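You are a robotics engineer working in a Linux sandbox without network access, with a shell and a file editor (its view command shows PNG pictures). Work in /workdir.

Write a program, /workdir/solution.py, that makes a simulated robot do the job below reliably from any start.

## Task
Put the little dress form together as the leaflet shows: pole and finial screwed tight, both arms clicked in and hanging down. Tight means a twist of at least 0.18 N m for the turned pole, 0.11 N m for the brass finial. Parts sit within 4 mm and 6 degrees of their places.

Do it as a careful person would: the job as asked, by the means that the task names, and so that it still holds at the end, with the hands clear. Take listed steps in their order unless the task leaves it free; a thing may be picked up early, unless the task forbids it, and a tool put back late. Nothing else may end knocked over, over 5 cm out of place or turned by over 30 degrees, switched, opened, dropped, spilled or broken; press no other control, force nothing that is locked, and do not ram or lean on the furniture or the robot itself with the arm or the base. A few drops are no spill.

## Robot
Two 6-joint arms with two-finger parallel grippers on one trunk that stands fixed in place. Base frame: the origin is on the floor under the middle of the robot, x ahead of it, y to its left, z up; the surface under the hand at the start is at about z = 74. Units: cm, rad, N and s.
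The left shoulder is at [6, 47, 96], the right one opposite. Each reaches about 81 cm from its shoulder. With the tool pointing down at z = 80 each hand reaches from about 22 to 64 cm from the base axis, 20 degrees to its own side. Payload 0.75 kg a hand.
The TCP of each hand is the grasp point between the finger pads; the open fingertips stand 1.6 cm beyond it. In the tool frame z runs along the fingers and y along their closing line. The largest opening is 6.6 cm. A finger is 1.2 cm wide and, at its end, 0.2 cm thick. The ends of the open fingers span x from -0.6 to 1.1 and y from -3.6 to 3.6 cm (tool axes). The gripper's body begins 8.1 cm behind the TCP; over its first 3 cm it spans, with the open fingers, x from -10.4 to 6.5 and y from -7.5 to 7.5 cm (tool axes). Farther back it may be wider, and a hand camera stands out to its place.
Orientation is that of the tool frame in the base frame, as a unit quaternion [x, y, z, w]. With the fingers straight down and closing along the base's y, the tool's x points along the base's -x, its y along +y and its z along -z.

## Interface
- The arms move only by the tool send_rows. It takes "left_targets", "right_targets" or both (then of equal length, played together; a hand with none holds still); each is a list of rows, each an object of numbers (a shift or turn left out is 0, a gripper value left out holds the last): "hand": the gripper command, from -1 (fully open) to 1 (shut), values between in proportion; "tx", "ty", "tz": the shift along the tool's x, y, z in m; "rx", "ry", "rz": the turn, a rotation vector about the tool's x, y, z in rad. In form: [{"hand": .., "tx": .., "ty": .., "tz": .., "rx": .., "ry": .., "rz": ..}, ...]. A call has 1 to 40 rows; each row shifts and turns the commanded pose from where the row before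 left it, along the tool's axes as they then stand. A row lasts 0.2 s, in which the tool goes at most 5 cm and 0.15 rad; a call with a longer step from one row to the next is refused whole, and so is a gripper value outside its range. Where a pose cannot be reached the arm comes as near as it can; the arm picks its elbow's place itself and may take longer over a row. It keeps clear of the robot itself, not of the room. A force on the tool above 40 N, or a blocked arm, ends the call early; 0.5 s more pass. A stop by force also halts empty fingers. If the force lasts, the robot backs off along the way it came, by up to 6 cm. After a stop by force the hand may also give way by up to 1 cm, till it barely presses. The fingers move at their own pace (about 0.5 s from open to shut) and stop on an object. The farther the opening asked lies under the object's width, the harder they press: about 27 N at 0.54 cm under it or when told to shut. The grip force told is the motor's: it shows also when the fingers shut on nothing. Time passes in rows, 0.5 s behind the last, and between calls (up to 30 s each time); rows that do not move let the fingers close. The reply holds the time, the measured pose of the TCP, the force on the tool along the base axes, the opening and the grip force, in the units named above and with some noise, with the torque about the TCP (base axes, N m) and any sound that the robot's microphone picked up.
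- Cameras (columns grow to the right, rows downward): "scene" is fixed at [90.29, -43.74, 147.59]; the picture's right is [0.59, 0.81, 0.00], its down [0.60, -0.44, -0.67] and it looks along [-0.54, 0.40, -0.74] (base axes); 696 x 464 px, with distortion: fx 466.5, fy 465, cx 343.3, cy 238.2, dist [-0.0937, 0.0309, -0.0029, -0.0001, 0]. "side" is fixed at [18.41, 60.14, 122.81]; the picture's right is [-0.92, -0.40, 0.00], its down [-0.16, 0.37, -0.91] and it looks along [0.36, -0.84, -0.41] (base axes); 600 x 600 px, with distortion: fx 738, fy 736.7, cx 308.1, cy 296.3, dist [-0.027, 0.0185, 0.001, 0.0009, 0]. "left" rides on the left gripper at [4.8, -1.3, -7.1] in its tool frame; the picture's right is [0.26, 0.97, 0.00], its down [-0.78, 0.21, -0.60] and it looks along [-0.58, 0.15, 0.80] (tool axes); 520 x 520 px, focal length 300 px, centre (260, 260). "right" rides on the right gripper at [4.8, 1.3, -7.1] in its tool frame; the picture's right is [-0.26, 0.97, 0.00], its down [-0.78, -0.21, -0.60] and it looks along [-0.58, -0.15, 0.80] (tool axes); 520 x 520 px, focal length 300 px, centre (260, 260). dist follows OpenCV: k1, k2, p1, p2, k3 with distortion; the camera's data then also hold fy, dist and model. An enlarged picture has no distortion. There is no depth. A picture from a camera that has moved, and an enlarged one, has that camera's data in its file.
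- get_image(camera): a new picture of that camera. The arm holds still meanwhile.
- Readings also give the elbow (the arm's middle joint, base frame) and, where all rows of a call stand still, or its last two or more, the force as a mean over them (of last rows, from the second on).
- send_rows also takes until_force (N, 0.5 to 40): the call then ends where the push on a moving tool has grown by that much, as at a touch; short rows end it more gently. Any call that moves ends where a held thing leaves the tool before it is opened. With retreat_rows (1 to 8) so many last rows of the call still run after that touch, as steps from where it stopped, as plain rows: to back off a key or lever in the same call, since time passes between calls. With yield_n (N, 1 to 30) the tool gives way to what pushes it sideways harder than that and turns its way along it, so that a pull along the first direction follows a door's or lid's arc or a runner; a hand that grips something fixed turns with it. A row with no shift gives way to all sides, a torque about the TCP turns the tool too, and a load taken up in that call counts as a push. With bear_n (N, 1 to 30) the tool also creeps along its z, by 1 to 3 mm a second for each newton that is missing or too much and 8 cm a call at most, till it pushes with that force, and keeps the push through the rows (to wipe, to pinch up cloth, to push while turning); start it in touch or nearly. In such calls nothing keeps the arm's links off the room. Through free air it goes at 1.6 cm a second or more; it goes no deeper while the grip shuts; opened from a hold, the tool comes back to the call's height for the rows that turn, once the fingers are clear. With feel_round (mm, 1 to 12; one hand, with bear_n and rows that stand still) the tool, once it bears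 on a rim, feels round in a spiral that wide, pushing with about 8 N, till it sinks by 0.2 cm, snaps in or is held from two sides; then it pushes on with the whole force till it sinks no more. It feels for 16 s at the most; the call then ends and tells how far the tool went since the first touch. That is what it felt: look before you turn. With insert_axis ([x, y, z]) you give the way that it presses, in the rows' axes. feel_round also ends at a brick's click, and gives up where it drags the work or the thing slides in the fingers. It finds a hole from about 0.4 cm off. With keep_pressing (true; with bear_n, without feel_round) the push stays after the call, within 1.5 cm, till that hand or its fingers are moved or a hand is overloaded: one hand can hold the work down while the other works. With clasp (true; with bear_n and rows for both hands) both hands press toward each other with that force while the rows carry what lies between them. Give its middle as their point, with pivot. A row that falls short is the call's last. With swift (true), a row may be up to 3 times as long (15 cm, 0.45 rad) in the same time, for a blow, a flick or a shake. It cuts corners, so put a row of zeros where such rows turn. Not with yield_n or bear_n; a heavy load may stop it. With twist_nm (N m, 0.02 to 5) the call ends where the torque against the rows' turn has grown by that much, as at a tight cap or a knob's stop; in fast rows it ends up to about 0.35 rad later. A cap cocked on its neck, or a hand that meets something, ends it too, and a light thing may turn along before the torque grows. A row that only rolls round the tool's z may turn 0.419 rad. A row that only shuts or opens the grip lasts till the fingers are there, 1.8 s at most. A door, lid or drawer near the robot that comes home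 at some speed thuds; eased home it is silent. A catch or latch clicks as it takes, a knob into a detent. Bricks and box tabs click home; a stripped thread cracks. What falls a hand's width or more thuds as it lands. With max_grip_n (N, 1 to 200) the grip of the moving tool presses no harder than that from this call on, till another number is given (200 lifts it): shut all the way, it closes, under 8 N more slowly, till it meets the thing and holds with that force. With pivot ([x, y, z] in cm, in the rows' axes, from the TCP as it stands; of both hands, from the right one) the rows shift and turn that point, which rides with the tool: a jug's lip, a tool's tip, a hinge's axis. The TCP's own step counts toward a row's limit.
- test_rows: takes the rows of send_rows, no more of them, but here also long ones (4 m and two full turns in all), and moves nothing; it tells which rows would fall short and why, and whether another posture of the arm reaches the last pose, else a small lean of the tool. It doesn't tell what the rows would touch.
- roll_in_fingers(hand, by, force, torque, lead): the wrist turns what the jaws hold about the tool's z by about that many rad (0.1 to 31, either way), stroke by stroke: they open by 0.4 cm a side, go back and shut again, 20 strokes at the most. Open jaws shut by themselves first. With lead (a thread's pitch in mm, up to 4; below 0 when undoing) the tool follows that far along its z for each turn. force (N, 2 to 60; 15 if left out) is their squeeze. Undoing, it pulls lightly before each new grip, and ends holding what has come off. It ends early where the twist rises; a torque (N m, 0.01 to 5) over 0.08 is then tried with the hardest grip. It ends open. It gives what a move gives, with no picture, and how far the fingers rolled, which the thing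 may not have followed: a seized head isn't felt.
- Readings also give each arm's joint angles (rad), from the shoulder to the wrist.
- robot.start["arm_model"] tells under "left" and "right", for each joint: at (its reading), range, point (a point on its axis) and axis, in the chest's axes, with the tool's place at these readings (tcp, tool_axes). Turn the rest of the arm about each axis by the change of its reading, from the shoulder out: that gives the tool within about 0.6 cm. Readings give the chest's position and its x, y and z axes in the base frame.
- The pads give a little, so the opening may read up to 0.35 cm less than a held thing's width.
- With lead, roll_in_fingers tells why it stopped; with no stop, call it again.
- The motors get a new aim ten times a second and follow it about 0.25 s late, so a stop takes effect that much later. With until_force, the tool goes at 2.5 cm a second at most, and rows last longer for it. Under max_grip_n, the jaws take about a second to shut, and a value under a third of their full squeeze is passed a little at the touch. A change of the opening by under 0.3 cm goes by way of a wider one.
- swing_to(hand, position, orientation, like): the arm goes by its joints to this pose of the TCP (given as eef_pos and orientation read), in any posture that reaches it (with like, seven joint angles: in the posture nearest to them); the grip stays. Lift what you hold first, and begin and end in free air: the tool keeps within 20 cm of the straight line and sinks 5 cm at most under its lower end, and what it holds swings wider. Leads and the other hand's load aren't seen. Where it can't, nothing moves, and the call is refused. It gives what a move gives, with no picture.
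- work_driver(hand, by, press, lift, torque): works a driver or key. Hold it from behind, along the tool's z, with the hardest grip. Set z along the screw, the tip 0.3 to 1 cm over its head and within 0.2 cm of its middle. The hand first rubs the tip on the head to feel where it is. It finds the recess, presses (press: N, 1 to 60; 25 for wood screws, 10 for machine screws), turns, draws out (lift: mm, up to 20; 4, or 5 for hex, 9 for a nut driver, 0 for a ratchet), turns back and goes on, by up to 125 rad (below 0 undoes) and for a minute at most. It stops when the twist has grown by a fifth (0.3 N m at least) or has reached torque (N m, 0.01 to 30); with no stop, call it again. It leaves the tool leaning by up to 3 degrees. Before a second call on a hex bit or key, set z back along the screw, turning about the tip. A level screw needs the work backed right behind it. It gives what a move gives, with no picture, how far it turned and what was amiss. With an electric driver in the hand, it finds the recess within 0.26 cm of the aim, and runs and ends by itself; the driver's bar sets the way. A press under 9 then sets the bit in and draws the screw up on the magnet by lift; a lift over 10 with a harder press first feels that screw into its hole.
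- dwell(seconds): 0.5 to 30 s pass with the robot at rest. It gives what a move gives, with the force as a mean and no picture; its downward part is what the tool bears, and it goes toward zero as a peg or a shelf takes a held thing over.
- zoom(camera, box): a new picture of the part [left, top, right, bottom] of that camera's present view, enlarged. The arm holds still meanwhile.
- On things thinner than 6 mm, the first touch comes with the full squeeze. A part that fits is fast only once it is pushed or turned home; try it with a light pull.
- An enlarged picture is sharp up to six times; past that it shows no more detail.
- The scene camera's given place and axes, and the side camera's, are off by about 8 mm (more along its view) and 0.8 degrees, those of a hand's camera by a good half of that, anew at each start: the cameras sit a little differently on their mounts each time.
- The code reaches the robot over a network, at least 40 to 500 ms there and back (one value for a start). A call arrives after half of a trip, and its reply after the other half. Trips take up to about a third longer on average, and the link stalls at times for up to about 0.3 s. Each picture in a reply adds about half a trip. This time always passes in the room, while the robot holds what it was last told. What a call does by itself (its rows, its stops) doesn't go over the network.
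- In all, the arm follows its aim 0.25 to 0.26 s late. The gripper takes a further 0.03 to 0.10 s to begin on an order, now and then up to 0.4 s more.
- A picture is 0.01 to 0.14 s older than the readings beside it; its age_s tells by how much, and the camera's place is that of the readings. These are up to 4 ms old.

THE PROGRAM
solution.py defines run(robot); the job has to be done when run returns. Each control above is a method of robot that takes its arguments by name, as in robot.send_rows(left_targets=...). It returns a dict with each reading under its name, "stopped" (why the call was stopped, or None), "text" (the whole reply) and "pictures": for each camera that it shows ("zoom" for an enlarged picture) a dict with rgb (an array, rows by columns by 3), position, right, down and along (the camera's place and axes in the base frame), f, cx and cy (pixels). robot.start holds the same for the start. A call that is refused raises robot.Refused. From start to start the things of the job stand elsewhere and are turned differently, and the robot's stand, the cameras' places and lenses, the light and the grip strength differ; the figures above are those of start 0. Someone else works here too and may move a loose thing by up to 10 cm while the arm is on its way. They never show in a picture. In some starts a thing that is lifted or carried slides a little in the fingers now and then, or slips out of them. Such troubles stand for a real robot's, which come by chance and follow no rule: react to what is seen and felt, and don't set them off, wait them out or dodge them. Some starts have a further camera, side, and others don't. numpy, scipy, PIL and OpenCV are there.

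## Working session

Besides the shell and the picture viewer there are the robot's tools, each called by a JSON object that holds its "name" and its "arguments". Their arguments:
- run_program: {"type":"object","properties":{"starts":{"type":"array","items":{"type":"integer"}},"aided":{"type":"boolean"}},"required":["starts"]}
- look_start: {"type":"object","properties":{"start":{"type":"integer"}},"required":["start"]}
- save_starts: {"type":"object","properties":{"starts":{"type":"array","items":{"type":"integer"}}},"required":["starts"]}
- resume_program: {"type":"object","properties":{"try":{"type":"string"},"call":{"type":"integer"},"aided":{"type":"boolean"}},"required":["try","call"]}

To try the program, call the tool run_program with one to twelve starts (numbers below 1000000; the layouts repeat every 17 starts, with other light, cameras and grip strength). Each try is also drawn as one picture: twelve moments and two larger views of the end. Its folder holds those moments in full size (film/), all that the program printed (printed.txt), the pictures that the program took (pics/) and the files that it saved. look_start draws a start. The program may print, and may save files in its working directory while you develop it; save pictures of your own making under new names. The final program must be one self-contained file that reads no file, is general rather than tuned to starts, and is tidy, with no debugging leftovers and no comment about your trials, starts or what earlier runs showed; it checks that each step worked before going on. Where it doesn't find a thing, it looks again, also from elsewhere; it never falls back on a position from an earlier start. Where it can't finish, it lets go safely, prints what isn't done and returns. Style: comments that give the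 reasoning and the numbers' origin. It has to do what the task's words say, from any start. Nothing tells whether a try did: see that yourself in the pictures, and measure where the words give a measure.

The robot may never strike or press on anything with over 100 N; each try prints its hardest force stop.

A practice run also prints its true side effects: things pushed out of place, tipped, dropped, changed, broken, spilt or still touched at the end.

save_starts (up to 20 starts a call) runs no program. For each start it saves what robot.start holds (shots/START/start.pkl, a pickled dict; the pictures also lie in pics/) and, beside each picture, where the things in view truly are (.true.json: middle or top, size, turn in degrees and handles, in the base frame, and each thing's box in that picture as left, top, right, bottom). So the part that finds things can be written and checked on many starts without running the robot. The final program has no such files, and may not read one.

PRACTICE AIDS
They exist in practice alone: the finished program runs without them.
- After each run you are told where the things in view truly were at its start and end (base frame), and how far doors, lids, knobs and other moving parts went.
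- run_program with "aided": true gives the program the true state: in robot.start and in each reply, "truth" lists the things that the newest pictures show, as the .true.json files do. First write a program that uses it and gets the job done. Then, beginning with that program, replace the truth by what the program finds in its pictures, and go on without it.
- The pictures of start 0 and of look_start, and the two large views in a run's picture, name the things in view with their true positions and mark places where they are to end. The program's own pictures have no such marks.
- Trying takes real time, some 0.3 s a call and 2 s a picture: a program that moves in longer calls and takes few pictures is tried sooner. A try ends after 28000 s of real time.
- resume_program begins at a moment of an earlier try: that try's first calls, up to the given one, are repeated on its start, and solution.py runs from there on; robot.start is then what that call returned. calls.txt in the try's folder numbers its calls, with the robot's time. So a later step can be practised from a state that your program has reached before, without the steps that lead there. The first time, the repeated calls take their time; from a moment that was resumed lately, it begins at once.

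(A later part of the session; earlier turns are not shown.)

{"name": "run_program", "arguments": {"starts": [130,139,140,141,142,143,144,145,146,147]}}

```text
start 130: the program ran to its end; ended at 1231 s after 719 calls; force stops 0; side effects: none; picture: runs/048_start130/film.png
truly, at the start (base frame, cm): iron foot middle [37.2, 26.3, 76.0], turned 17.0 degrees; pin dish middle [59.3, 25.5, 74.7], turned 116.0 degrees; brass collar middle [31.5, 1.7, 74.7], turned -62.0 degrees; linen torso middle [30.0, -6.8, 84.9], turned -97.0 degrees; neck cap middle [35.2, 13.0, 74.5], turned 106.0 degrees; padded arm middle [50.9, -9.5, 74.9], turned -18.0 degrees; padded arm middle [48.8, 4.5, 74.9], turned 157.0 degrees; turned pole middle [50.2, 12.7, 80.3], turned -113.0 degrees; brass finial middle [60.7, 5.4, 75.8], turned 35.0 degrees; full bobbin middle [50.5, 34.7, 74.6], turned -90.0 degrees; cotton reel middle [56.5, 34.7, 76.2], turned -90.0 degrees; full bobbin middle [50.5, 40.0, 74.6], turned -90.0 degrees; cotton reel middle [56.5, 40.0, 76.2], turned -90.0 degrees; full bobbin middle [50.5, 45.3, 74.6], turned -90.0 degrees; cotton reel middle [56.5, 45.3, 76.2], turned -90.0 degrees; full bobbin middle [50.5, 50.6, 74.6], turned -90.0 degrees
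truly, at the end (base frame, cm): iron foot middle [34.0, 14.3, 76.0], turned -31.0 degrees; pin dish middle [34.0, 14.3, 76.9], turned 69.0 degrees; brass collar middle [34.0, 14.3, 83.7], turned -63.0 degrees; linen torso middle [34.0, 14.3, 95.3], turned 45.0 degrees; neck cap middle [34.0, 14.3, 104.9], turned -45.0 degrees; padded arm middle [38.2, 18.5, 93.5], turned 135.0 degrees; padded arm middle [29.8, 10.1, 93.5], turned -45.0 degrees; turned pole middle [34.0, 14.3, 82.9], turned -158.0 degrees; brass finial middle [34.0, 14.3, 107.2], turned 103.0 degrees; satin ribbon reel middle [52.0, -39.2, 77.1], turned 155.0 degrees; satin ribbon reel middle [52.0, -43.6, 77.1], turned 155.0 degrees; satin ribbon reel middle [52.0, -48.0, 77.1], turned 154.0 degrees; full bobbin middle [50.5, 40.0, 74.6], turned -90.0 degrees; full bobbin middle [50.5, 34.7, 74.6], turned -90.0 degrees; full bobbin middle [50.5, 45.3, 74.6], turned -90.0 degrees; reel rest middle [52.0, -48.0, 75.0], turned -90.0 degrees
Step 1, the iron foot: the fingers closed to 0.0 cm on the neck cap.
The dress form is together.

start 139: the program ran to its end; ended at 1141 s after 721 calls; force stops 0; side effects: none; picture: runs/048_start139/film.png
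truly, at the start (base frame, cm): iron foot middle [38.4, 17.1, 76.0], turned 107.0 degrees; pin dish middle [31.9, -0.9, 74.7], turned 126.0 degrees; brass collar middle [39.4, -3.9, 74.7], turned 83.0 degrees; linen torso middle [29.4, -18.7, 85.0], turned -91.0 degrees; neck cap middle [52.0, 1.5, 74.5], turned 96.0 degrees; padded arm middle [44.6, -19.6, 74.9], turned -2.0 degrees; padded arm middle [49.3, -12.1, 74.9], turned -174.0 degrees; turned pole middle [58.4, -0.7, 80.3], turned -78.0 degrees; brass finial middle [61.7, -19.9, 75.8], turned 77.0 degrees; full bobbin middle [50.5, 24.7, 74.6], turned -90.0 degrees; cotton reel middle [56.5, 24.7, 76.2], turned -90.0 degrees; full bobbin middle [50.5, 30.0, 74.6], turned -90.0 degrees; cotton reel middle [56.5, 30.0, 76.2], turned -90.0 degrees; satin ribbon reel middle [52.0, -49.2, 77.1], turned 155.0 degrees; full bobbin middle [50.5, 35.3, 74.6], turned -90.0 degrees; cotton reel middle [56.5, 35.3, 76.2], turned -90.0 degrees
truly, at the end (base frame, cm): iron foot middle [35.6, 13.4, 76.0], turned 90.0 degrees; pin dish middle [35.7, 13.4, 76.9], turned 140.0 degrees; brass collar middle [35.6, 13.4, 83.7], turned 86.0 degrees; linen torso middle [35.6, 13.4, 95.3], turned 45.0 degrees; neck cap middle [35.6, 13.5, 104.9], turned -113.0 degrees; padded arm middle [39.8, 17.6, 93.5], turned 135.0 degrees; padded arm middle [31.3, 9.3, 93.5], turned -45.0 degrees; turned pole middle [35.6, 13.4, 82.9], turned -61.0 degrees; brass finial middle [35.6, 13.4, 107.2], turned -166.0 degrees; full bobbin middle [50.5, 40.6, 74.6], turned -90.0 degrees; full bobbin middle [50.5, 35.3, 74.6], turned -90.0 degrees; satin ribbon reel middle [52.0, -49.2, 77.1], turned 155.0 degrees; full bobbin middle [50.5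, 45.9, 74.6], turned -90.0 degrees; full bobbin middle [50.5, 30.0, 74.6], turned -90.0 degrees; cotton reel middle [56.5, 40.6, 76.2], turned -90.0 degrees; satin ribbon reel middle [52.0, -53.6, 77.1], turned 155.0 degrees
The dress form is together.

start 140: the program ran to its end; ended at 1188 s after 727 calls; force stops 0; side effects: none; picture: runs/048_start140/film.png
truly, at the start (base frame, cm): iron foot middle [43.5, -11.5, 76.0], turned -89.0 degrees; pin dish middle [30.9, 3.8, 74.7], turned -108.0 degrees; brass collar middle [38.6, 4.1, 74.7], turned 24.0 degrees; linen torso middle [31.4, -18.8, 84.9], turned 3.0 degrees; neck cap middle [44.9, 0.5, 74.5], turned 108.0 degrees; padded arm middle [52.8, -30.1, 74.9], turned -1.0 degrees; padded arm middle [51.2, -21.5, 74.9], turned 175.0 degrees; turned pole middle [56.2, -1.3, 80.3], turned -91.0 degrees; brass finial middle [55.8, -12.0, 75.8], turned -31.0 degrees; full bobbin middle [50.5, 14.7, 74.6], turned -90.0 degrees; full bobbin middle [50.5, 20.0, 74.6], turned -90.0 degrees; cotton reel middle [56.5, 14.7, 76.2], turned -90.0 degrees; cotton reel middle [56.5, 20.0, 76.2], turned -90.0 degrees; cotton reel middle [56.5, 25.3, 76.2], turned -90.0 degrees; satin ribbon reel middle [52.0, -59.2, 77.1], turned 155.0 degrees; cotton reel middle [56.5, 30.6, 76.2], turned -90.0 degrees
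truly, at the end (base frame, cm): iron foot middle [36.8, 16.9, 76.0], turned -158.0 degrees; pin dish middle [36.8, 16.9, 76.9], turned -123.0 degrees; brass collar middle [36.8, 17.0, 83.7], turned 41.0 degrees; linen torso middle [36.9, 16.9, 95.3], turned -151.0 degrees; neck cap middle [36.9, 16.9, 104.9], turned -114.0 degrees; padded arm middle [42.1, 19.8, 93.5], turned 119.0 degrees; padded arm middle [31.7, 14.0, 93.5], turned -61.0 degrees; turned pole middle [36.8, 16.9, 82.9], turned 95.0 degrees; brass finial middle [36.9, 16.9, 107.2], turned 172.0 degrees; cotton reel middle [56.5, 35.9, 76.2], turned -90.0 degrees; cotton reel middle [56.5, 30.6, 76.2], turned -90.0 degrees; cotton reel middle [56.5, 25.3, 76.2], turned -90.0 degrees; full bobbin middle [50.5, 20.0, 74.6], turned -90.0 degrees; satin ribbon reel middle [52.0, -59.2, 77.1], turned 155.0 degrees
The dress form is together.

start 141: the program ran to its end; ended at 287 s after 147 calls; force stops 0; side effects: none; picture: runs/048_start141/film.png
truly, at the start (base frame, cm): iron foot middle [46.5, 2.9, 76.0], turned -92.0 degrees; pin dish middle [29.8, 9.8, 74.7], turned 158.0 degrees; brass collar middle [33.5, 1.5, 74.7], turned -173.0 degrees; linen torso middle [33.7, -9.2, 85.0], turned -82.0 degrees; neck cap middle [60.4, 11.6, 74.5], turned -128.0 degrees; padded arm middle [53.6, -13.6, 74.9], turned -16.0 degrees; padded arm middle [49.1, -6.1, 74.9], turned -180.0 degrees; turned pole middle [47.0, 16.6, 80.3], turned -96.0 degrees; brass finial middle [41.6, 13.7, 75.8], turned -114.0 degrees; full bobbin middle [50.5, 29.7, 74.6], turned -90.0 degrees; full bobbin middle [50.5, 35.0, 74.6], turned -90.0 degrees; cotton reel middle [56.5, 29.7, 76.2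], turned -90.0 degrees; satin ribbon reel middle [52.0, -44.2, 77.1], turned 155.0 degrees; cotton reel middle [56.5, 35.0, 76.2], turned -90.0 degrees; full bobbin middle [50.5, 40.3, 74.6], turned -90.0 degrees
truly, at the end (base frame, cm): iron foot middle [46.5, 2.9, 76.0], turned -92.0 degrees; pin dish middle [39.6, 25.3, 74.7], turned 174.0 degrees; brass collar middle [33.5, 1.5, 74.7], turned -173.0 degrees; linen torso middle [33.7, -9.2, 85.0], turned -82.0 degrees; neck cap middle [60.4, 11.6, 74.5], turned -128.0 degrees; padded arm middle [52.1, -14.0, 75.4], turned 25.0 degrees; padded arm middle [49.1, -6.1, 74.9], turned -180.0 degrees; turned pole middle [47.0, 16.6, 80.3], turned -96.0 degrees; brass finial middle [41.6, 13.7, 75.8], turned -114.0 degrees; satin ribbon reel middle [52.0, -44.2, 77.1], turned 155.0 degrees; satin ribbon reel middle [52.0, -48.6, 77.1], turned 155.0 degrees; full bobbin middle [50.5, 40.3, 74.6], turned -90.0 degrees; full bobbin middle [50.5, 35.0, 74.6], turned -90.0 degrees; satin ribbon reel middle [52.0, -53.0, 77.1], turned 154.0 degrees; full bobbin middle [50.5, 45.6, 74.6], turned -90.0 degrees; full bobbin middle [50.5, 29.7, 74.6], turned -90.0 degrees
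Step 1, the iron foot: the right arm was stopped: stopped in row 24 (right hand): the held thing left the tool; the commanded pose is now the measured one.
Step 1, the iron foot: there is no place for the padded arm.
Step 1, the iron foot: there is no place for the padded arm.
Step 1, the iron foot: there is no place for the padded arm.
Step 1, the iron foot: there is no place for the padded arm.
Not done: 1, the iron foot; 2, the pin dish; 3, the pole, screwed tight; 4, the collar; 5, the torso; 6, the neck cap; 7, the finial, screwed tight; 8, the first padded arm; 8, the second padded arm; a last look

start 142: the program ran to its end; ended at 1157 s after 718 calls; force stops 0; side effects: none; picture: runs/048_start142/film.png
truly, at the start (base frame, cm): iron foot middle [42.4, 3.8, 76.0], turned -92.0 degrees; pin dish middle [48.9, 19.3, 74.7], turned -108.0 degrees; brass collar middle [44.9, -20.1, 74.7], turned 2.0 degrees; linen torso middle [35.0, -9.7, 84.9], turned -95.0 degrees; neck cap middle [36.6, 14.5, 74.5], turned -73.0 degrees; padded arm middle [50.3, -11.9, 74.9], turned 3.0 degrees; padded arm middle [49.1, -6.1, 74.9], turned -180.0 degrees; turned pole middle [55.3, 5.5, 80.3], turned -65.0 degrees; brass finial middle [61.3, 15.3, 75.8], turned -29.0 degrees; full bobbin middle [50.5, 29.7, 74.6], turned -90.0 degrees; cotton reel middle [56.5, 29.7, 76.2], turned -90.0 degrees; full bobbin middle [50.5, 35.0, 74.6], turned -90.0 degrees; cotton reel middle [56.5, 35.0, 76.2], turned -90.0 degrees; full bobbin middle [50.5, 40.3, 74.6], turned -90.0 degrees; cotton reel middle [56.5, 40.3, 76.2], turned -90.0 degrees; full bobbin middle [50.5, 45.6, 74.6], turned -90.0 degrees
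truly, at the end (base frame, cm): iron foot middle [34.8, 14.1, 76.0], turned -98.0 degrees; pin dish middle [34.8, 14.2, 76.9], turned -130.0 degrees; brass collar middle [34.8, 14.2, 83.7], turned -86.0 degrees; linen torso middle [34.8, 14.1, 95.3], turned 150.0 degrees; neck cap middle [34.8, 14.1, 104.9], turned 155.0 degrees; padded arm middle [39.9, 11.0, 93.5], turned 60.0 degrees; padded arm middle [29.6, 17.0, 93.5], turned -120.0 degrees; turned pole middle [34.8, 14.1, 82.9], turned -87.0 degrees; brass finial middle [34.8, 14.1, 107.2], turned 176.0 degrees; satin ribbon reel middle [52.0, -44.2, 77.1], turned 155.0 degrees; full bobbin middle [50.5, 35.0, 74.6], turned -90.0 degrees; satin ribbon reel middle [52.0, -48.6, 77.1], turned 155.0 degrees; full bobbin middle [50.5, 29.7, 74.6], turned -90.0 degrees; satin ribbon reel middle [52.0, -53.0, 77.1], turned 154.0 degrees; cotton reel middle [56.5, 40.3, 76.2], turned -90.0 degrees; cotton reel middle [56.5, 35.0, 76.2], turned -90.0 degrees
The dress form is together.

start 143: the program ran to its end; ended at 1442 s after 857 calls; force stops 0; side effects: none; picture: runs/048_start143/film.png
truly, at the start (base frame, cm): iron foot middle [45.5, -6.8, 76.0], turned -88.0 degrees; pin dish middle [38.5, 6.9, 74.7], turned -9.0 degrees; brass collar middle [30.4, 6.7, 74.7], turned -91.0 degrees; linen torso middle [31.0, -24.0, 85.0], turned -104.0 degrees; neck cap middle [29.4, -11.2, 74.5], turned 77.0 degrees; padded arm middle [49.4, -27.7, 74.9], turned -3.0 degrees; padded arm middle [47.2, -17.5, 74.9], turned -176.0 degrees; turned pole middle [49.6, 7.3, 80.3], turned -58.0 degrees; brass finial middle [62.6, -6.8, 75.8], turned 6.0 degrees; full bobbin middle [50.5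, 19.7, 74.6], turned -90.0 degrees; cotton reel middle [56.5, 19.7, 76.2], turned -90.0 degrees; full bobbin middle [50.5, 25.0, 74.6], turned -90.0 degrees; cotton reel middle [56.5, 25.0, 76.2], turned -90.0 degrees; satin ribbon reel middle [52.0, -54.2, 77.1], turned 155.0 degrees; full bobbin middle [50.5, 30.3, 74.6], turned -90.0 degrees; cotton reel middle [56.5, 30.3, 76.2], turned -90.0 degrees
truly, at the end (base frame, cm): iron foot middle [38.1, 17.6, 76.0], turned 19.0 degrees; pin dish middle [38.2, 17.6, 76.9], turned -31.0 degrees; brass collar middle [38.1, 17.6, 83.7], turned -78.0 degrees; linen torso middle [38.1, 17.6, 95.3], turned 44.0 degrees; neck cap middle [38.2, 17.7, 104.9], turned -104.0 degrees; padded arm middle [42.3, 21.8, 93.5], turned 134.0 degrees; padded arm middle [33.8, 13.5, 93.5], turned -46.0 degrees; turned pole middle [38.1, 17.6, 82.9], turned -92.0 degrees; brass finial middle [38.1, 17.6, 107.2], turned 40.0 degrees; full bobbin middle [50.5, 40.9, 74.6], turned -90.0 degrees; full bobbin middle [50.5, 35.6, 74.6], turned -90.0 degrees; full bobbin middle [50.5, 30.3, 74.6], turned -90.0 degrees; satin ribbon reel middle [52.0, -54.2, 77.1], turned 155.0 degrees; cotton reel middle [56.5, 40.9, 76.2], turned -90.0 degrees; cotton reel middle [56.5, 35.6, 76.2], turned -90.0 degrees; full bobbin middle [50.5, 25.0, 74.6], turned -90.0 degrees
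Step 7, the finial, screwed tight: the brass finial is not where it was.
Step 8, the first padded arm: the right arm does not reach there.
Step 8, the second padded arm: the right wrist does not bend the other way.
The dress form is together.

start 144: the program ran to its end; ended at 1250 s after 700 calls; force stops 0; side effects: none; picture: runs/048_start144/film.png
truly, at the start (base frame, cm): iron foot middle [40.8, 0.0, 76.0], turned -77.0 degrees; pin dish middle [53.0, 11.3, 74.7], turned -101.0 degrees; brass collar middle [60.4, -19.9, 74.7], turned -170.0 degrees; linen torso middle [32.9, -23.5, 84.9], turned 159.0 degrees; neck cap middle [60.3, -14.5, 74.5], turned 111.0 degrees; padded arm middle [48.5, -24.0, 74.9], turned -19.0 degrees; padded arm middle [43.4, -13.4, 74.9], turned -175.0 degrees; turned pole middle [55.1, -2.7, 80.3], turned -68.0 degrees; brass finial middle [43.0, 12.4, 75.8], turned -66.0 degrees; full bobbin middle [50.5, 19.7, 74.6], turned -90.0 degrees; cotton reel middle [56.5, 19.7, 76.2], turned -90.0 degrees; full bobbin middle [50.5, 25.0, 74.6], turned -90.0 degrees; cotton reel middle [56.5, 25.0, 76.2], turned -90.0 degrees; full bobbin middle [50.5, 30.3, 74.6], turned -90.0 degrees; cotton reel middle [56.5, 30.3, 76.2], turned -90.0 degrees; full bobbin middle [50.5, 35.6, 74.6], turned -90.0 degrees
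truly, at the end (base frame, cm): iron foot middle [31.1, 11.3, 76.0], turned -92.0 degrees; pin dish middle [31.1, 11.3, 76.9], turned -146.0 degrees; brass collar middle [31.1, 11.4, 83.7], turned -156.0 degrees; linen torso middle [31.1, 11.4, 95.3], turned -119.0 degrees; neck cap middle [31.1, 11.3, 104.9], turned -173.0 degrees; padded arm middle [34.0, 16.5, 93.5], turned 151.0 degrees; padded arm middle [28.3, 6.1, 93.5], turned -29.0 degrees; turned pole middle [31.1, 11.3, 82.9], turned -92.0 degrees; brass finial middle [31.1, 11.4, 107.2], turned 66.0 degrees; full bobbin middle [50.5, 35.6, 74.6], turned -90.0 degrees; full bobbin middle [50.5, 40.9, 74.6], turned -90.0 degrees; full bobbin middle [50.5, 30.3, 74.6], turned -90.0 degrees; satin ribbon reel middle [52.0, -54.2, 77.1], turned 155.0 degrees; cotton reel middle [56.5, 35.6, 76.2], turned -90.0 degrees; cotton reel middle [56.5, 40.9, 76.2], turned -90.0 degrees; full bobbin middle [50.5, 25.0, 74.6], turned -90.0 degrees
The dress form is together.

start 145: the program ran to its end; ended at 1497 s after 759 calls; force stops 0; side effects: none; picture: runs/048_start145/film.png
truly, at the start (base frame, cm): iron foot middle [48.5, 7.0, 76.0], turned -90.0 degrees; pin dish middle [52.7, 25.3, 74.7], turned 13.0 degrees; brass collar middle [47.3, 16.4, 74.7], turned 72.0 degrees; linen torso middle [38.1, -6.1, 85.0], turned -118.0 degrees; neck cap middle [36.8, 13.1, 74.5], turned -52.0 degrees; padded arm middle [53.0, -11.6, 74.9], turned -10.0 degrees; padded arm middle [57.2, -3.6, 74.9], turned 176.0 degrees; turned pole middle [63.6, 7.3, 80.3], turned -121.0 degrees; brass finial middle [65.4, 17.1, 75.8], turned -133.0 degrees; full bobbin middle [55.5, 34.7, 74.6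], turned -90.0 degrees; full bobbin middle [55.5, 40.0, 74.6], turned -90.0 degrees; cotton reel middle [61.5, 34.7, 76.2], turned -90.0 degrees; full bobbin middle [55.5, 45.3, 74.6], turned -90.0 degrees; cotton reel middle [61.5, 40.0, 76.2], turned -90.0 degrees; cotton reel middle [61.5, 45.3, 76.2], turned -90.0 degrees; full bobbin middle [55.5, 50.6, 74.6], turned -90.0 degrees
truly, at the end (base frame, cm): iron foot middle [35.6, 15.0, 76.0], turned -99.0 degrees; pin dish middle [35.6, 14.9, 76.9], turned -4.0 degrees; brass collar middle [35.5, 15.0, 83.7], turned 56.0 degrees; linen torso middle [35.6, 15.0, 95.3], turned 45.0 degrees; neck cap middle [35.6, 15.0, 104.9], turned 95.0 degrees; padded arm middle [39.7, 19.3, 93.5], turned 135.0 degrees; padded arm middle [31.3, 10.9, 93.5], turned -45.0 degrees; turned pole middle [35.6, 15.0, 82.9], turned 91.0 degrees; brass finial middle [35.6, 15.0, 107.2], turned -7.0 degrees; satin ribbon reel middle [57.0, -39.2, 77.1], turned 155.0 degrees; satin ribbon reel middle [57.0, -43.6, 77.1], turned 155.0 degrees; full bobbin middle [55.5, 40.0, 74.6], turned -90.0 degrees; full bobbin middle [55.5, 34.7, 74.6], turned -90.0 degrees; satin ribbon reel middle [57.0, -48.0, 77.1], turned 154.0 degrees; full bobbin middle [55.5, 45.3, 74.6], turned -90.0 degrees; full bobbin middle [55.5, 50.6, 74.6], turned -90.0 degrees
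The dress form is together.

start 146: the program ran to its end; ended at 1260 s after 713 calls; force stops 0; side effects: none; picture: runs/048_start146/film.png
truly, at the start (base frame, cm): iron foot middle [44.0, 2.9, 76.0], turned -97.0 degrees; pin dish middle [45.0, 26.5, 74.7], turned -89.0 degrees; brass collar middle [33.4, -9.2, 74.7], turned 143.0 degrees; linen torso middle [38.1, 17.1, 84.9], turned 98.0 degrees; neck cap middle [29.4, 2.4, 74.5], turned -48.0 degrees; padded arm middle [43.8, -16.4, 74.9], turned 3.0 degrees; padded arm middle [48.7, -9.1, 74.9], turned 173.0 degrees; turned pole middle [53.0, 14.7, 80.3], turned -106.0 degrees; brass finial middle [53.7, 0.4, 75.8], turned 29.0 degrees; full bobbin middle [50.5, 29.7, 74.6], turned -90.0 degrees; cotton reel middle [56.5, 29.7, 76.2], turned -90.0 degrees; full bobbin middle [50.5, 35.0, 74.6], turned -90.0 degrees; leaflet middle [68.6, 2.1, 87.3], turned -92.0 degrees; cotton reel middle [56.5, 35.0, 76.2], turned -90.0 degrees; full bobbin middle [50.5, 40.3, 74.6], turned -90.0 degrees; cotton reel middle [56.5, 40.3, 76.2], turned -90.0 degrees
truly, at the end (base frame, cm): iron foot middle [34.7, 14.0, 76.0], turned -12.0 degrees; pin dish middle [34.7, 13.9, 76.9], turned 161.0 degrees; brass collar middle [34.7, 14.0, 83.7], turned 155.0 degrees; linen torso middle [34.7, 14.0, 95.3], turned -76.0 degrees; neck cap middle [34.6, 14.0, 104.9], turned 105.0 degrees; padded arm middle [36.2, 8.3, 93.5], turned 14.0 degrees; padded arm middle [33.3, 19.8, 93.5], turned -166.0 degrees; turned pole middle [34.7, 14.0, 82.9], turned -135.0 degrees; brass finial middle [34.7, 14.0, 107.2], turned -112.0 degrees; satin ribbon reel middle [52.0, -44.2, 77.1], turned 155.0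 degrees; full bobbin middle [50.5, 40.3, 74.6], turned -90.0 degrees; satin ribbon reel middle [52.0, -48.6, 77.1], turned 155.0 degrees; full bobbin middle [50.5, 35.0, 74.6], turned -90.0 degrees; full bobbin middle [50.5, 45.6, 74.6], turned -90.0 degrees; full bobbin middle [50.5, 29.7, 74.6], turned -90.0 degrees; satin ribbon reel middle [52.0, -53.0, 77.1], turned 154.0 degrees
The dress form is together.

start 147: the program ran to its end; ended at 1375 s after 721 calls; force stops 0; side effects: none; picture: runs/048_start147/film.png
truly, at the start (base frame, cm): iron foot middle [37.2, 26.3, 76.0], turned 17.0 degrees; pin dish middle [59.3, 25.5, 74.7], turned 116.0 degrees; brass collar middle [31.5, 1.7, 74.7], turned -62.0 degrees; linen torso middle [30.0, -6.8, 84.9], turned -97.0 degrees; neck cap middle [35.2, 13.0, 74.5], turned 106.0 degrees; padded arm middle [50.9, -9.5, 74.9], turned -18.0 degrees; padded arm middle [48.8, 4.5, 74.9], turned 157.0 degrees; turned pole middle [50.2, 12.7, 80.3], turned -113.0 degrees; brass finial middle [60.7, 5.4, 75.8], turned 35.0 degrees; full bobbin middle [50.5, 34.7, 74.6], turned -90.0 degrees; full bobbin middle [50.5, 40.0, 74.6], turned -90.0 degrees; cotton reel middle [56.5, 34.7, 76.2], turned -90.0 degrees; full bobbin middle [50.5, 45.3, 74.6], turned -90.0 degrees; cotton reel middle [56.5, 40.0, 76.2], turned -90.0 degrees; cotton reel middle [56.5, 45.3, 76.2], turned -90.0 degrees; full bobbin middle [50.5, 50.6, 74.6], turned -90.0 degrees
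truly, at the end (base frame, cm): iron foot middle [34.6, 13.6, 76.0], turned 7.0 degrees; pin dish middle [34.6, 13.5, 76.9], turned 93.0 degrees; brass collar middle [34.6, 13.6, 83.7], turned -63.0 degrees; linen torso middle [34.6, 13.6, 95.3], turned 45.0 degrees; neck cap middle [34.6, 13.6, 104.9], turned -131.0 degrees; padded arm middle [38.8, 17.8, 93.5], turned 135.0 degrees; padded arm middle [30.4, 9.5, 93.5], turned -45.0 degrees; turned pole middle [34.6, 13.6, 82.9], turned -138.0 degrees; brass finial middle [34.7, 13.6, 107.2], turned 145.0 degrees; satin ribbon reel middle [52.0, -39.2, 77.1], turned 155.0 degrees; satin ribbon reel middle [52.0, -43.6, 77.1], turned 155.0 degrees; satin ribbon reel middle [52.0, -48.0, 77.1], turned 154.0 degrees; full bobbin middle [50.5, 40.0, 74.6], turned -90.0 degrees; full bobbin middle [50.5, 34.7, 74.6], turned -90.0 degrees; full bobbin middle [50.5, 45.3, 74.6], turned -90.0 degrees; cotton reel middle [56.5, 40.0, 76.2], turned -90.0 degrees
Step 6, the neck cap: the neck cap is not where it was.
The dress form is together.
```

```bash
cd /workdir; dev/lg 048_start141 75 150 190 | tail -90; cat src/84_carrying.py
```

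```text
86  r relax1 50.80 -17.55 85.80 F -6 -5 -0.8
87  r grip1 50.80 -17.52 85.82 F -6 -5 -1.0 gap 1.59 0.0
87 >> free_hand left
89  l relax1 39.92 25.26 80.78 F -1 0 0.2
90  l grip1 39.93 25.26 80.79 F -1 1 -0.8 gap 6.6 0.1
90 >> look_round
91  l follow22 33.68 38.45 111.03 F -1 1 -0.9 q [-0.3  -0.46  1.91 -0.    1.35 -0.  ]
92  r follow29 33.85 -38.97 110.25 F -1 -0 -0.3 q [ 0.3  -0.45  1.9   0.01  1.34 -0.02]
93 v093_scene f866 dish 0.97/1/1.0, torso 0.92/2/1.0, collar 0.84/0/0.7, arm 0.84/0/0.5
94 v094_side f720 foot 0.93/0/1.0, dish 0.92/0/1.0, torso 0.92/6/1.0 d[-0.03  0.11  0.13], cap 1.00/0/1.0, collar 0.91/0/1.0, pole 0.93/0/1.0, finial 0.88/0/1.0, arm 0.81/0/1.0
95  l follow12 30.71 26.54 102.75 F -0 0 -0.1 q [-0.6  -0.19  1.91 -0.16  1.35  0.15]
95 >> aim left      True cpu 0.1
96 v096_left f300 foot 0.96/0/1.0, dish 0.92/1/1.0, pole 0.92/0/1.0, cap 1.00/0/1.0, finial 0.91/0/1.0, arm 0.66/0/0.9
96 >> find padded arm  True cpu 3.4
97  l follow12 33.77 38.36 110.96 F -2 -1 -1.3 q [-0.3  -0.45  1.9  -0.01  1.35 -0.  ]
98  r follow24 53.05 -22.12 87.47 F -3 -1 -0.9 q [ 0.47  0.79  0.96  0.09  1.48 -0.04]
98 >> aim right      True cpu 0.1
99 v099_right f300 arm 0.93/1/0.8
99 >> find padded arm   True cpu 0.3
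99 == STEP 1 1, the iron foot t 238.8 real 283 cpu 36
99 >> plan_work ('left', array([33., 13., 74.]), []) cpu 0.0
100 v100_scene f866 dish 0.81/0/1.0, torso 0.10/0/0.2, pole 0.13/0/0.4, arm 0.63/0/0.6, arm 0.88/2/1.0 d[ 0.05 -0.11 -0.  ]
101 v101_side f720 foot 0.92/0/1.0, dish 0.92/0/1.0, torso 0.91/5/1.0 d[-0.03  0.09  0.09], collar 0.90/0/1.0, cap 1.00/0/1.0, pole 0.92/0/1.0, finial 0.89/0/1.0, arm 0.82/0/1.0, arm 0.64/1/
101 PRINT Step 1, the iron foot: there is no place for the padded arm. ['finish', 'work', 'f', 'set_foot', 'lay_arms_ready', 'arrange', 'set_aside']
101 >> recover
101 >> free_hand left
103  l relax1 33.81 38.37 111.00 F -2 1 -1.4
104  l grip1 33.81 38.37 111.01 F -1 2 -1.1 gap 6.6 0.0
104 >> free_hand right
106  r relax1 53.09 -22.14 87.52 F -3 -1 -1.2
107  r grip1 53.10 -22.13 87.53 F -2 -2 -0.3 gap 6.57 0.0
107 >> look_round
108  r follow24 33.58 -39.11 110.37 F 2 1 -0.2 q [ 0.29 -0.46  1.91  0.01  1.34 -0.01]
109 v109_scene f866 dish 0.97/0/1.0, torso 0.93/1/1.0, collar 0.83/0/0.7, arm 0.82/0/0.6, arm 0.85/1/0.9
110 v110_side f720 foot 0.92/0/1.0, dish 0.92/0/1.0, torso 0.92/4/1.0 d[-0.03  0.09  0.08], collar 0.91/0/1.0, cap 1.00/0/1.0, pole 0.92/0/1.0, finial 0.88/0/1.0, arm 0.82/0/1.0, arm 0.66/1/
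111  l follow12 30.78 26.48 102.63 F -1 1 -0.2 q [-0.6  -0.19  1.91 -0.15  1.35  0.16]
111 >> aim left      True cpu 0.1
112 v112_left f300 foot 0.95/0/1.0, dish 0.92/0/1.0, pole 0.90/0/1.0, cap 1.00/0/1.0, finial 0.91/0/1.0, arm 0.71/0/0.9, arm 0.71/1/1.0
112 == STEP 1 1, the iron foot t 253.8 real 301 cpu 37
112 >> plan_work ('left', array([33., 13., 74.]), []) cpu 0.0
113 v113_scene f866 dish 0.97/0/1.0, torso 0.93/1/1.0, collar 0.83/0/0.7, arm 0.82/0/0.6, arm 0.85/0/0.9
114 v114_side f720 foot 0.93/0/1.0, dish 0.92/0/1.0, torso 0.91/4/1.0, collar 0.91/0/1.0, pole 0.93/0/1.0, cap 1.00/0/1.0, finial 0.89/0/1.0, arm 0.81/0/1.0, arm 0.61/1/1.0
114 PRINT Step 1, the iron foot: there is no place for the padded arm. ['finish', 'work', 'f', 'set_foot', 'lay_arms_ready', 'arrange', 'set_aside']
114 >> recover
114 >> free_hand left
116  l relax1 30.75 26.57 102.67 F -1 1 -0.3
117  l grip1 30.75 26.56 102.67 F 2 0 0.0 gap 6.6 0.0
117 >> free_hand right
119  r relax1 33.59 -39.10 110.35 F 2 0 1.4
120  r grip1 33.58 -39.10 110.34 F 2 0 -0.2 gap 6.57 0.0
120 >> look_round
121  l follow12 33.84 38.53 111.02 F 0 1 -1.0 q [-0.3  -0.45  1.9  -0.    1.35 -0.  ]
122 v122_scene f866 dish 0.97/0/1.0, torso 0.93/1/1.0, collar 0.83/0/0.7, arm 0.82/0/0.6, arm 0.86/0/0.9
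123 v123_side f720 foot 0.93/0/1.0, dish 0.92/0/1.0, torso 0.92/4/1.0, collar 0.91/0/1.0, pole 0.93/0/1.0, cap 0.99/0/1.0, finial 0.89/0/1.0, arm 0.81/0/1.0, arm 0.65/1/1.0
124  l follow12 30.51 26.49 102.62 F -1 1 -1.2 q [-0.6  -0.19  1.91 -0.16  1.35  0.15]
124 >> aim left      True cpu 0.1
125 v125_left f300 foot 0.97/0/1.0, dish 0.94/1/1.0, pole 0.93/0/1.0, cap 1.00/0/1.0, finial 0.90/0/1.0, arm 0.71/0/0.9, arm 0.73/1/1.0
125 == STEP 1 1, the iron foot t 266.3 real 317 cpu 38
125 >> plan_work ('left', array([33., 13., 74.]), []) cpu 0.0
126 v126_scene f869 dish 0.96/0/1.0, torso 0.93/0/1.0, collar 0.83/0/0.7, arm 0.84/0/0.6, arm 0.88/1/0.9
127 v127_side f720 foot 0.93/0/1.0, dish 0.92/0/1.0, torso 0.91/3/1.0, collar 0.90/0/1.0, pole 0.92/0/1.0, cap 1.00/0/1.0, finial 0.88/0/1.0, arm 0.81/0/1.0, arm 0.64/1/1.0
127 PRINT Step 1, the iron foot: there is no place for the padded arm. ['finish', 'work', 'f', 'set_foot', 'lay_arms_ready', 'arrange', 'set_aside']
127 >> recover
127 >> free_hand left
129  l relax1 30.49 26.56 102.69 F -1 1 -1.5
130  l grip1 30.50 26.56 102.69 F -2 0 -1.5 gap 6.6 0.1
130 >> free_hand right
132  r relax1 33.62 -39.09 110.32 F 3 0 1.2
133  r grip1 33.62 -39.08 110.31 F 2 0 2.3 gap 6.57 0.0
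133 >> look_round
134  l follow12 33.71 38.62 111.09 F -2 1 -0.7 q [-0.29 -0.46  1.91 -0.01  1.35  0.  ]
135 v135_scene f869 dish 0.96/0/1.0, torso 0.94/0/1.0, collar 0.83/0/0.7, arm 0.83/0/0.6, arm 0.87/1/0.9
136 v136_side f720 foot 0.91/0/1.0, dish 0.92/0/1.0, torso 0.92/3/1.0, collar 0.90/0/1.0, pole 0.92/0/1.0, cap 1.00/0/1.0, finial 0.88/0/1.0, arm 0.81/0/1.0, arm 0.63/0/1.0
137  l follow12 30.61 26.35 102.55 F 2 -2 1.1 q [-0.6  -0.18  1.91 -0.16  1.35  0.14]
137 >> aim left      True cpu 0.1
138 v138_left f300 foot 0.96/0/1.0, dish 0.90/0/1.0, pole 0.91/0/1.0, cap 1.00/0/1.0, finial 0.91/0/1.0, arm 0.68/0/0.9, arm 0.65/1/1.0
138 == STEP 1 1, the iron foot t 278.6 real 333 cpu 39
138 >> plan_work ('left', array([33., 13., 74.]), []) cpu 0.0
139 v139_scene f869 dish 0.96/0/1.0, torso 0.93/0/1.0, collar 0.84/0/0.7, arm 0.83/0/0.6, arm 0.87/1/0.9
140 v140_side f720 foot 0.91/0/1.0, dish 0.92/0/1.0, torso 0.91/3/1.0, collar 0.91/0/1.0, pole 0.94/0/1.0, cap 1.00/0/1.0, finial 0.88/0/1.0, arm 0.83/0/1.0, arm 0.66/1/1.0
140 PRINT Step 1, the iron foot: there is no place for the padded arm. ['finish', 'work', 'f', 'set_foot', 'lay_arms_ready', 'arrange', 'set_aside']
140 >> free_hand left
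142  l relax1 30.56 26.42 102.56 F 2 -1 1.3
143  l grip1 30.56 26.40 102.55 F 3 -1 0.7 gap 6.6 0.2
143 >> free_hand right
145  r relax1 33.63 -39.08 110.22 F 1 0 2.0
146  r grip1 33.63 -39.08 110.21 F 0 0 1.5 gap 6.57 0.2
147  l follow12 33.66 38.61 110.93 F -2 1 -1.0 q [-0.29 -0.46  1.91 -0.01  1.35  0.01]
147 PRINT Not done: 1, the iron foot; 2, the pin dish; 3, the pole, screwed tight; 4, the collar; 5, the torso; 6, the neck cap; 7, the finial, screwed tight; 8, the first padded arm; 8, the
147 END t 287.4 real 344 cpu 39
# ---------------------------------------------------------------------------------------------
# Making room, and shifting parts to where the hand that needs them reaches well
# ---------------------------------------------------------------------------------------------
HANDY = 2.6  # a move that costs more is worth a stop on the way
OFF_TABLE, OFF_SHOULDER = 3, 3.5  # how far off its place a carried part arrives
MEETINGS = np.array([[40.0, 0, 98], [36, -10, 98], [36, 10, 98]])  # both hands reach there, lying level


class Carrier(Surveyor):
    def resting(self, part, spot, yaw):
        """The part's pose when it lies as laid out, with its middle over spot. A padded arm gets
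        its peg level on the nearer side."""
        rest = part.rests()[0]
        upward = -part.local[2, :3] if isinstance(part.parent, Linkage) else part.pose[2, :3]
        if part in self.arms and upward[1] < 0:
            rest = part.spun(rest, np.pi)
        return frame(spot, about(2, yaw)) @ rest

    def fitter_of(self, part):
        return self.helper if part in self.arms else self.worker

    def free_places(self, part, carrier, count=8):
        """(cost, pose) pairs on the bare table, clear of the work, within the carrier's reach and
        as near as may be to where the part's fitter works best, 44 cm from its shoulder."""
        spots, yaws = grid(*BENCH, 2), YAWS[::2 if part in self.arms else 24]
        outlines = np.array([carry(self.resting(part, np.zeros(3), yaw), part.points[::7]) for yaw in yaws])
        outlines = spots[:, None, None] + outlines
        space = self.room.space(outlines, [part]).min(2)
        near, far = (np.linalg.norm((spots - hand.shoulder)[:, :2], axis=1)[:, None]
                     for hand in (self.fitter_of(part), carrier))
        cost = 0.05 * np.abs(near - 44) + 0.1 * np.maximum(far - 56, 0) + 3 / (space + 0.01)
        # The gripper's bracket sweeps 12.5 cm round the pole, at the height of the torso's chest.
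        from_work = np.linalg.norm((outlines - self.place)[..., :2], axis=3).min(2)
        cost[np.minimum(space, from_work - (11 if part is self.torso else 6.5)) < 2] = np.inf
        places, taken = [], []
        for i in np.argsort(cost.min(1)):
            if cost[i].min() < np.inf and len(taken) < count and all(np.linalg.norm(spots[i] - t) > 4 for t in taken):
                taken.append(spots[i])
                turns = zip(cost[i], yaws) if part in self.arms else ((cost[i, 0], yaw) for yaw in YAWS)
                places += [(c, self.resting(part, spots[i], yaw)) for c, yaw in turns if c < np.inf]
        return places

    def shift(self, part, move):
        self.take(part, move)
        self.put_down(move.hand, [(0, move.goal)])

    def stops(self, part):
        """Each hand's cheapest moves that set the part down on a free place."""
        grasps = self.grasps(part)
        if part in self.arms:
            # With the peg toward the palm, no hand could lay it level.
            grasps = [g for hold in ARM_HOLDS for g in self.grasps(part, hold=hold) if unit(g.local[:2, 2])[0] > -0.8]
        for hand in self.hands:
            places = self.free_places(part, hand)
            for _ in range(3):
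                move = self.choose(part, grasps, places, OFF_TABLE, [hand])
                if move is None:
                    break
                yield move
                places = [(cost, pose) for cost, pose in places
                          if np.linalg.norm(carry(pose, part.middle) - carry(move.goal, part.middle)) > 3]

    def set_aside(self, part):
        move = min(self.stops(part), key=lambda move: move.cost, default=None)
        if move is None:
            raise Trouble(f"there is no place for the {part.name}")
        self.shift(part, move)

    def put_back(self, hand):
        """Set the held part down on a free place or where it was, with the grip that it has.
        If there is no way to either, it is lowered where it is, provided that the table is bare there."""
        part = hand.held
        if part is self.foot and part.pose[2, 3] < TABLE_Z + 2:
            return self.stand(hand, self.resting(part, np.r_[part.pose[:2, 3], TABLE_Z], heading(part.pose[:3, 0])))
        places = self.free_places(part, hand) + [(2, hand.taken_from)] * (hand.taken_from is not None)
        try:
            self.put_down(hand, places)
        except NoWay:
            if self.room.space(part.corners, [part]).min() == 0:
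                raise
            self.stand(hand, shifted(part.pose, UP * (TABLE_Z - carry(part.pose, part.points)[:, 2].min())))

    def turn_over(self, part):
        """A flat part that lies upside down goes from hand to hand, and the second takes it from its underside."""
        here, moves = part.local, []
        part.local = self.resting(part, self.place, 0)
        seconds = self.grasps(part, (0,))
        part.local = here
        for giver, taker in (self.hands, self.hands[::-1]):
            goals = []
            for spot, swing, pitch, roll in itertools.product(MEETINGS, (-0.4, 0, 0.4), (1.0, 1.5), YAWS[::3]):
                tool = frame(spot, tool_axes(heading(giver.shoulder - taker.shoulder) + swing, pitch, roll))
                rated = self.rate(taker, [tool, tool @ frame((0, 0, -6))], OPEN, [], [part])
                if rated:
                    goals += [(rated[0], tool @ inverse(grasp.local)) for grasp in seconds[:2]]
            moves.append(self.choose(part, [g for g in self.grasps(part) if g.cost < 0.7], goals, 0, [giver]))
        move = min(filter(None, moves), key=lambda move: move.cost, default=None)
        if move is None:
            raise Trouble(f"no hand can turn the {part.name} over")
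        giver, taker, options = move.hand, self.room.other(move.hand), []
        self.take(part, move)
        self.go(giver, move.leaving)
        for grasp in seconds:
            tool = part.pose @ grasp.local
            rated = self.rate(taker, [tool @ frame((0, 0, -back)) for back in (0, 3, 6)], grasp.gap, [], [part])
            if rated:
                apart = self.room.clearance(taker, rated[1], grasp.gap, [], [part], enough=1).min()
                options += [(rated[0] - 3 * apart, grasp, rated[1])] * bool(apart > -0.2)
        if not options:
            raise Trouble(f"the {taker.side} hand does not get at the {part.name}")
        _, grasp, postures = min(options, key=lambda option: option[0])
        self.close_on(taker, part, grasp, postures)
        self.attach(taker, part, grasp)
        giver.held = giver.taken_from = None
        self.release(giver, part)
        self.sight.look(giver.camera, part)
        self.put_back(taker)

    def best_stop(self, part, chooser, least):
        """The stop on the way, if any, after which the chooser's move costs less than `least`."""
        best, here = None, part.local
        for stop in self.stops(part):
            part.local = stop.goal
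            onward = chooser()
            part.local = here
            if onward is not None and onward.cost + 0.3 * max(stop.cost - HANDY, 0) < least:
                best, least = stop, onward.cost + 0.3 * max(stop.cost - HANDY, 0)
        return best

    def arrange(self, part, chooser, needed=True):
        """The move that chooser finds, after a stop on the way where that makes it much easier.
        If there is none and it is needed, the neighbour that is to blame is set aside."""
        self.glance()
        if part.wrong_way_up(part.pose):
            (self.set_aside if part in self.arms else self.turn_over)(part)
        direct = chooser()
        if direct is None or direct.cost > HANDY:
            stop = self.best_stop(part, chooser, np.inf if direct is None else direct.cost - 0.5)
            if stop is not None:
                self.take(part, stop)
                try:
                    self.put_down(stop.hand, [(0, stop.goal)])
                except NoWay:  # it has come to lie in the fingers a little otherwise than planned
                    self.put_back(stop.hand)
                direct = chooser()
        if direct is not None or not needed:
            return direct
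        neighbours = [p for p in self.parts if p.known and p.parent is None and p not in (part, self.foot)]
        for other in sorted(neighbours, key=lambda p: np.linalg.norm(p.centre - part.centre) - p.size)[:3]:
            other.known = False
            to_blame = chooser() or self.best_stop(part, chooser, np.inf)
            other.known = True
            if to_blame:
                self.set_aside(other)
                direct = self.arrange(part, chooser, False)
                if direct is not None:
                    return direct
        raise Trouble(f"no hand can bring the {part.name} to its place")

    def plan_work(self):
        """Choose where to build. The finial ends up 34 cm high, and a hand gets straight down onto
        it only 41 to 47 cm from its shoulder; the other hand reaches there from up to 73 cm.
        Each part that has to be shifted, being in the way or too far from its hand, costs about 1."""
        spots, options = grid(*BENCH, 1), []
        spots = spots[self.room.space(spots, self.parts) > 6]
        for hand, other in (self.hands, self.hands[::-1]):
            near, far = (np.linalg.norm((spots - h.shoulder)[:, :2], axis=1) for h in (hand, other))
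            relays = sum(np.linalg.norm((p.centre - (other if p in self.arms else hand).shoulder)[:2]) > 62
                         for p in self.parts)
            for spot, a, b in zip(spots, near, far):
                if 41 < a < 47 and b < 73:
                    gaps = {p: np.linalg.norm((carry(p.pose, p.points) - spot)[:, :2], axis=1).min()
                            - (13 if p is self.torso else 7.5) for p in self.parts if p is not self.foot}
                    in_way = [p for p in gaps if gaps[p] < 0]
                    cost = 0.15 * abs(a - 44) + 0.08 * abs(b - 68) + sum(1 + p.heavy for p in in_way) \
                        + 0.7 * relays + 0.1 * sum(max(3 - abs(gap), 0) for gap in gaps.values())
                    options.append((cost, hand, spot, in_way))
        if not options:
            raise Trouble("there is no place to build the form")
        _, self.worker, self.place, in_way = min(options, key=lambda option: option[0])
        self.helper = self.room.other(self.worker)
        return in_way

    def shoulders(self):
        """A padded arm's seat for each way in which the torso can be turned."""
        return [frame(self.torso.pose[:3, 3], about(2, yaw)) @ self.socket(1).seat for yaw in YAWS]

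    def fetch_arm(self, arm):
        """The helper's move that takes a padded arm to the shoulder of the torso, turned to suit.
        The hand leans away from the peg, which keeps the fingers off the torso. Its camera is toward
        the arm's upper end."""
        grasps = [g for g in self.grasps(arm, (-100, -90, -80)) if g.local[0, 2] > 0]
        goals = [(0, seat) for seat in self.shoulders()]
        return self.choose(arm, grasps, goals, OFF_SHOULDER, [self.helper], True, self.stack())

    def as_if_built(self, action):
        """The action's result with the form standing in its place."""
        saved = self.belief.save()
        self.foot.put(None, frame(self.place), np.zeros(6))
        for part, mate in self.mates.items():
            part.put(mate.base, mate.base.pose @ mate.seat, np.zeros(6))
        result = action()
        self.belief.restore(saved)
        return result

    def lay_arms_ready(self):
        """Once the torso is on, it is in the way of shifting the padded arms."""
        for arm in sorted(self.arms, key=lambda a: np.linalg.norm(a.centre - self.helper.shoulder)):
            self.arrange(arm, lambda: self.as_if_built(lambda: self.fetch_arm(arm)), False)

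    def set_foot(self):
        for part in self.plan_work():
            self.set_aside(part)
        self.lay_arms_ready()
        if np.linalg.norm((self.foot.pose[:3, 3] - self.place)[:2]) > 1.5:
            goals = [(0, frame(self.place, about(2, yaw))) for yaw in YAWS]
            self.shift(self.foot, self.arrange(self.foot, lambda: self.choose(
                self.foot, self.grasps(self.foot), goals, OFF_TABLE, self.hands)))
```

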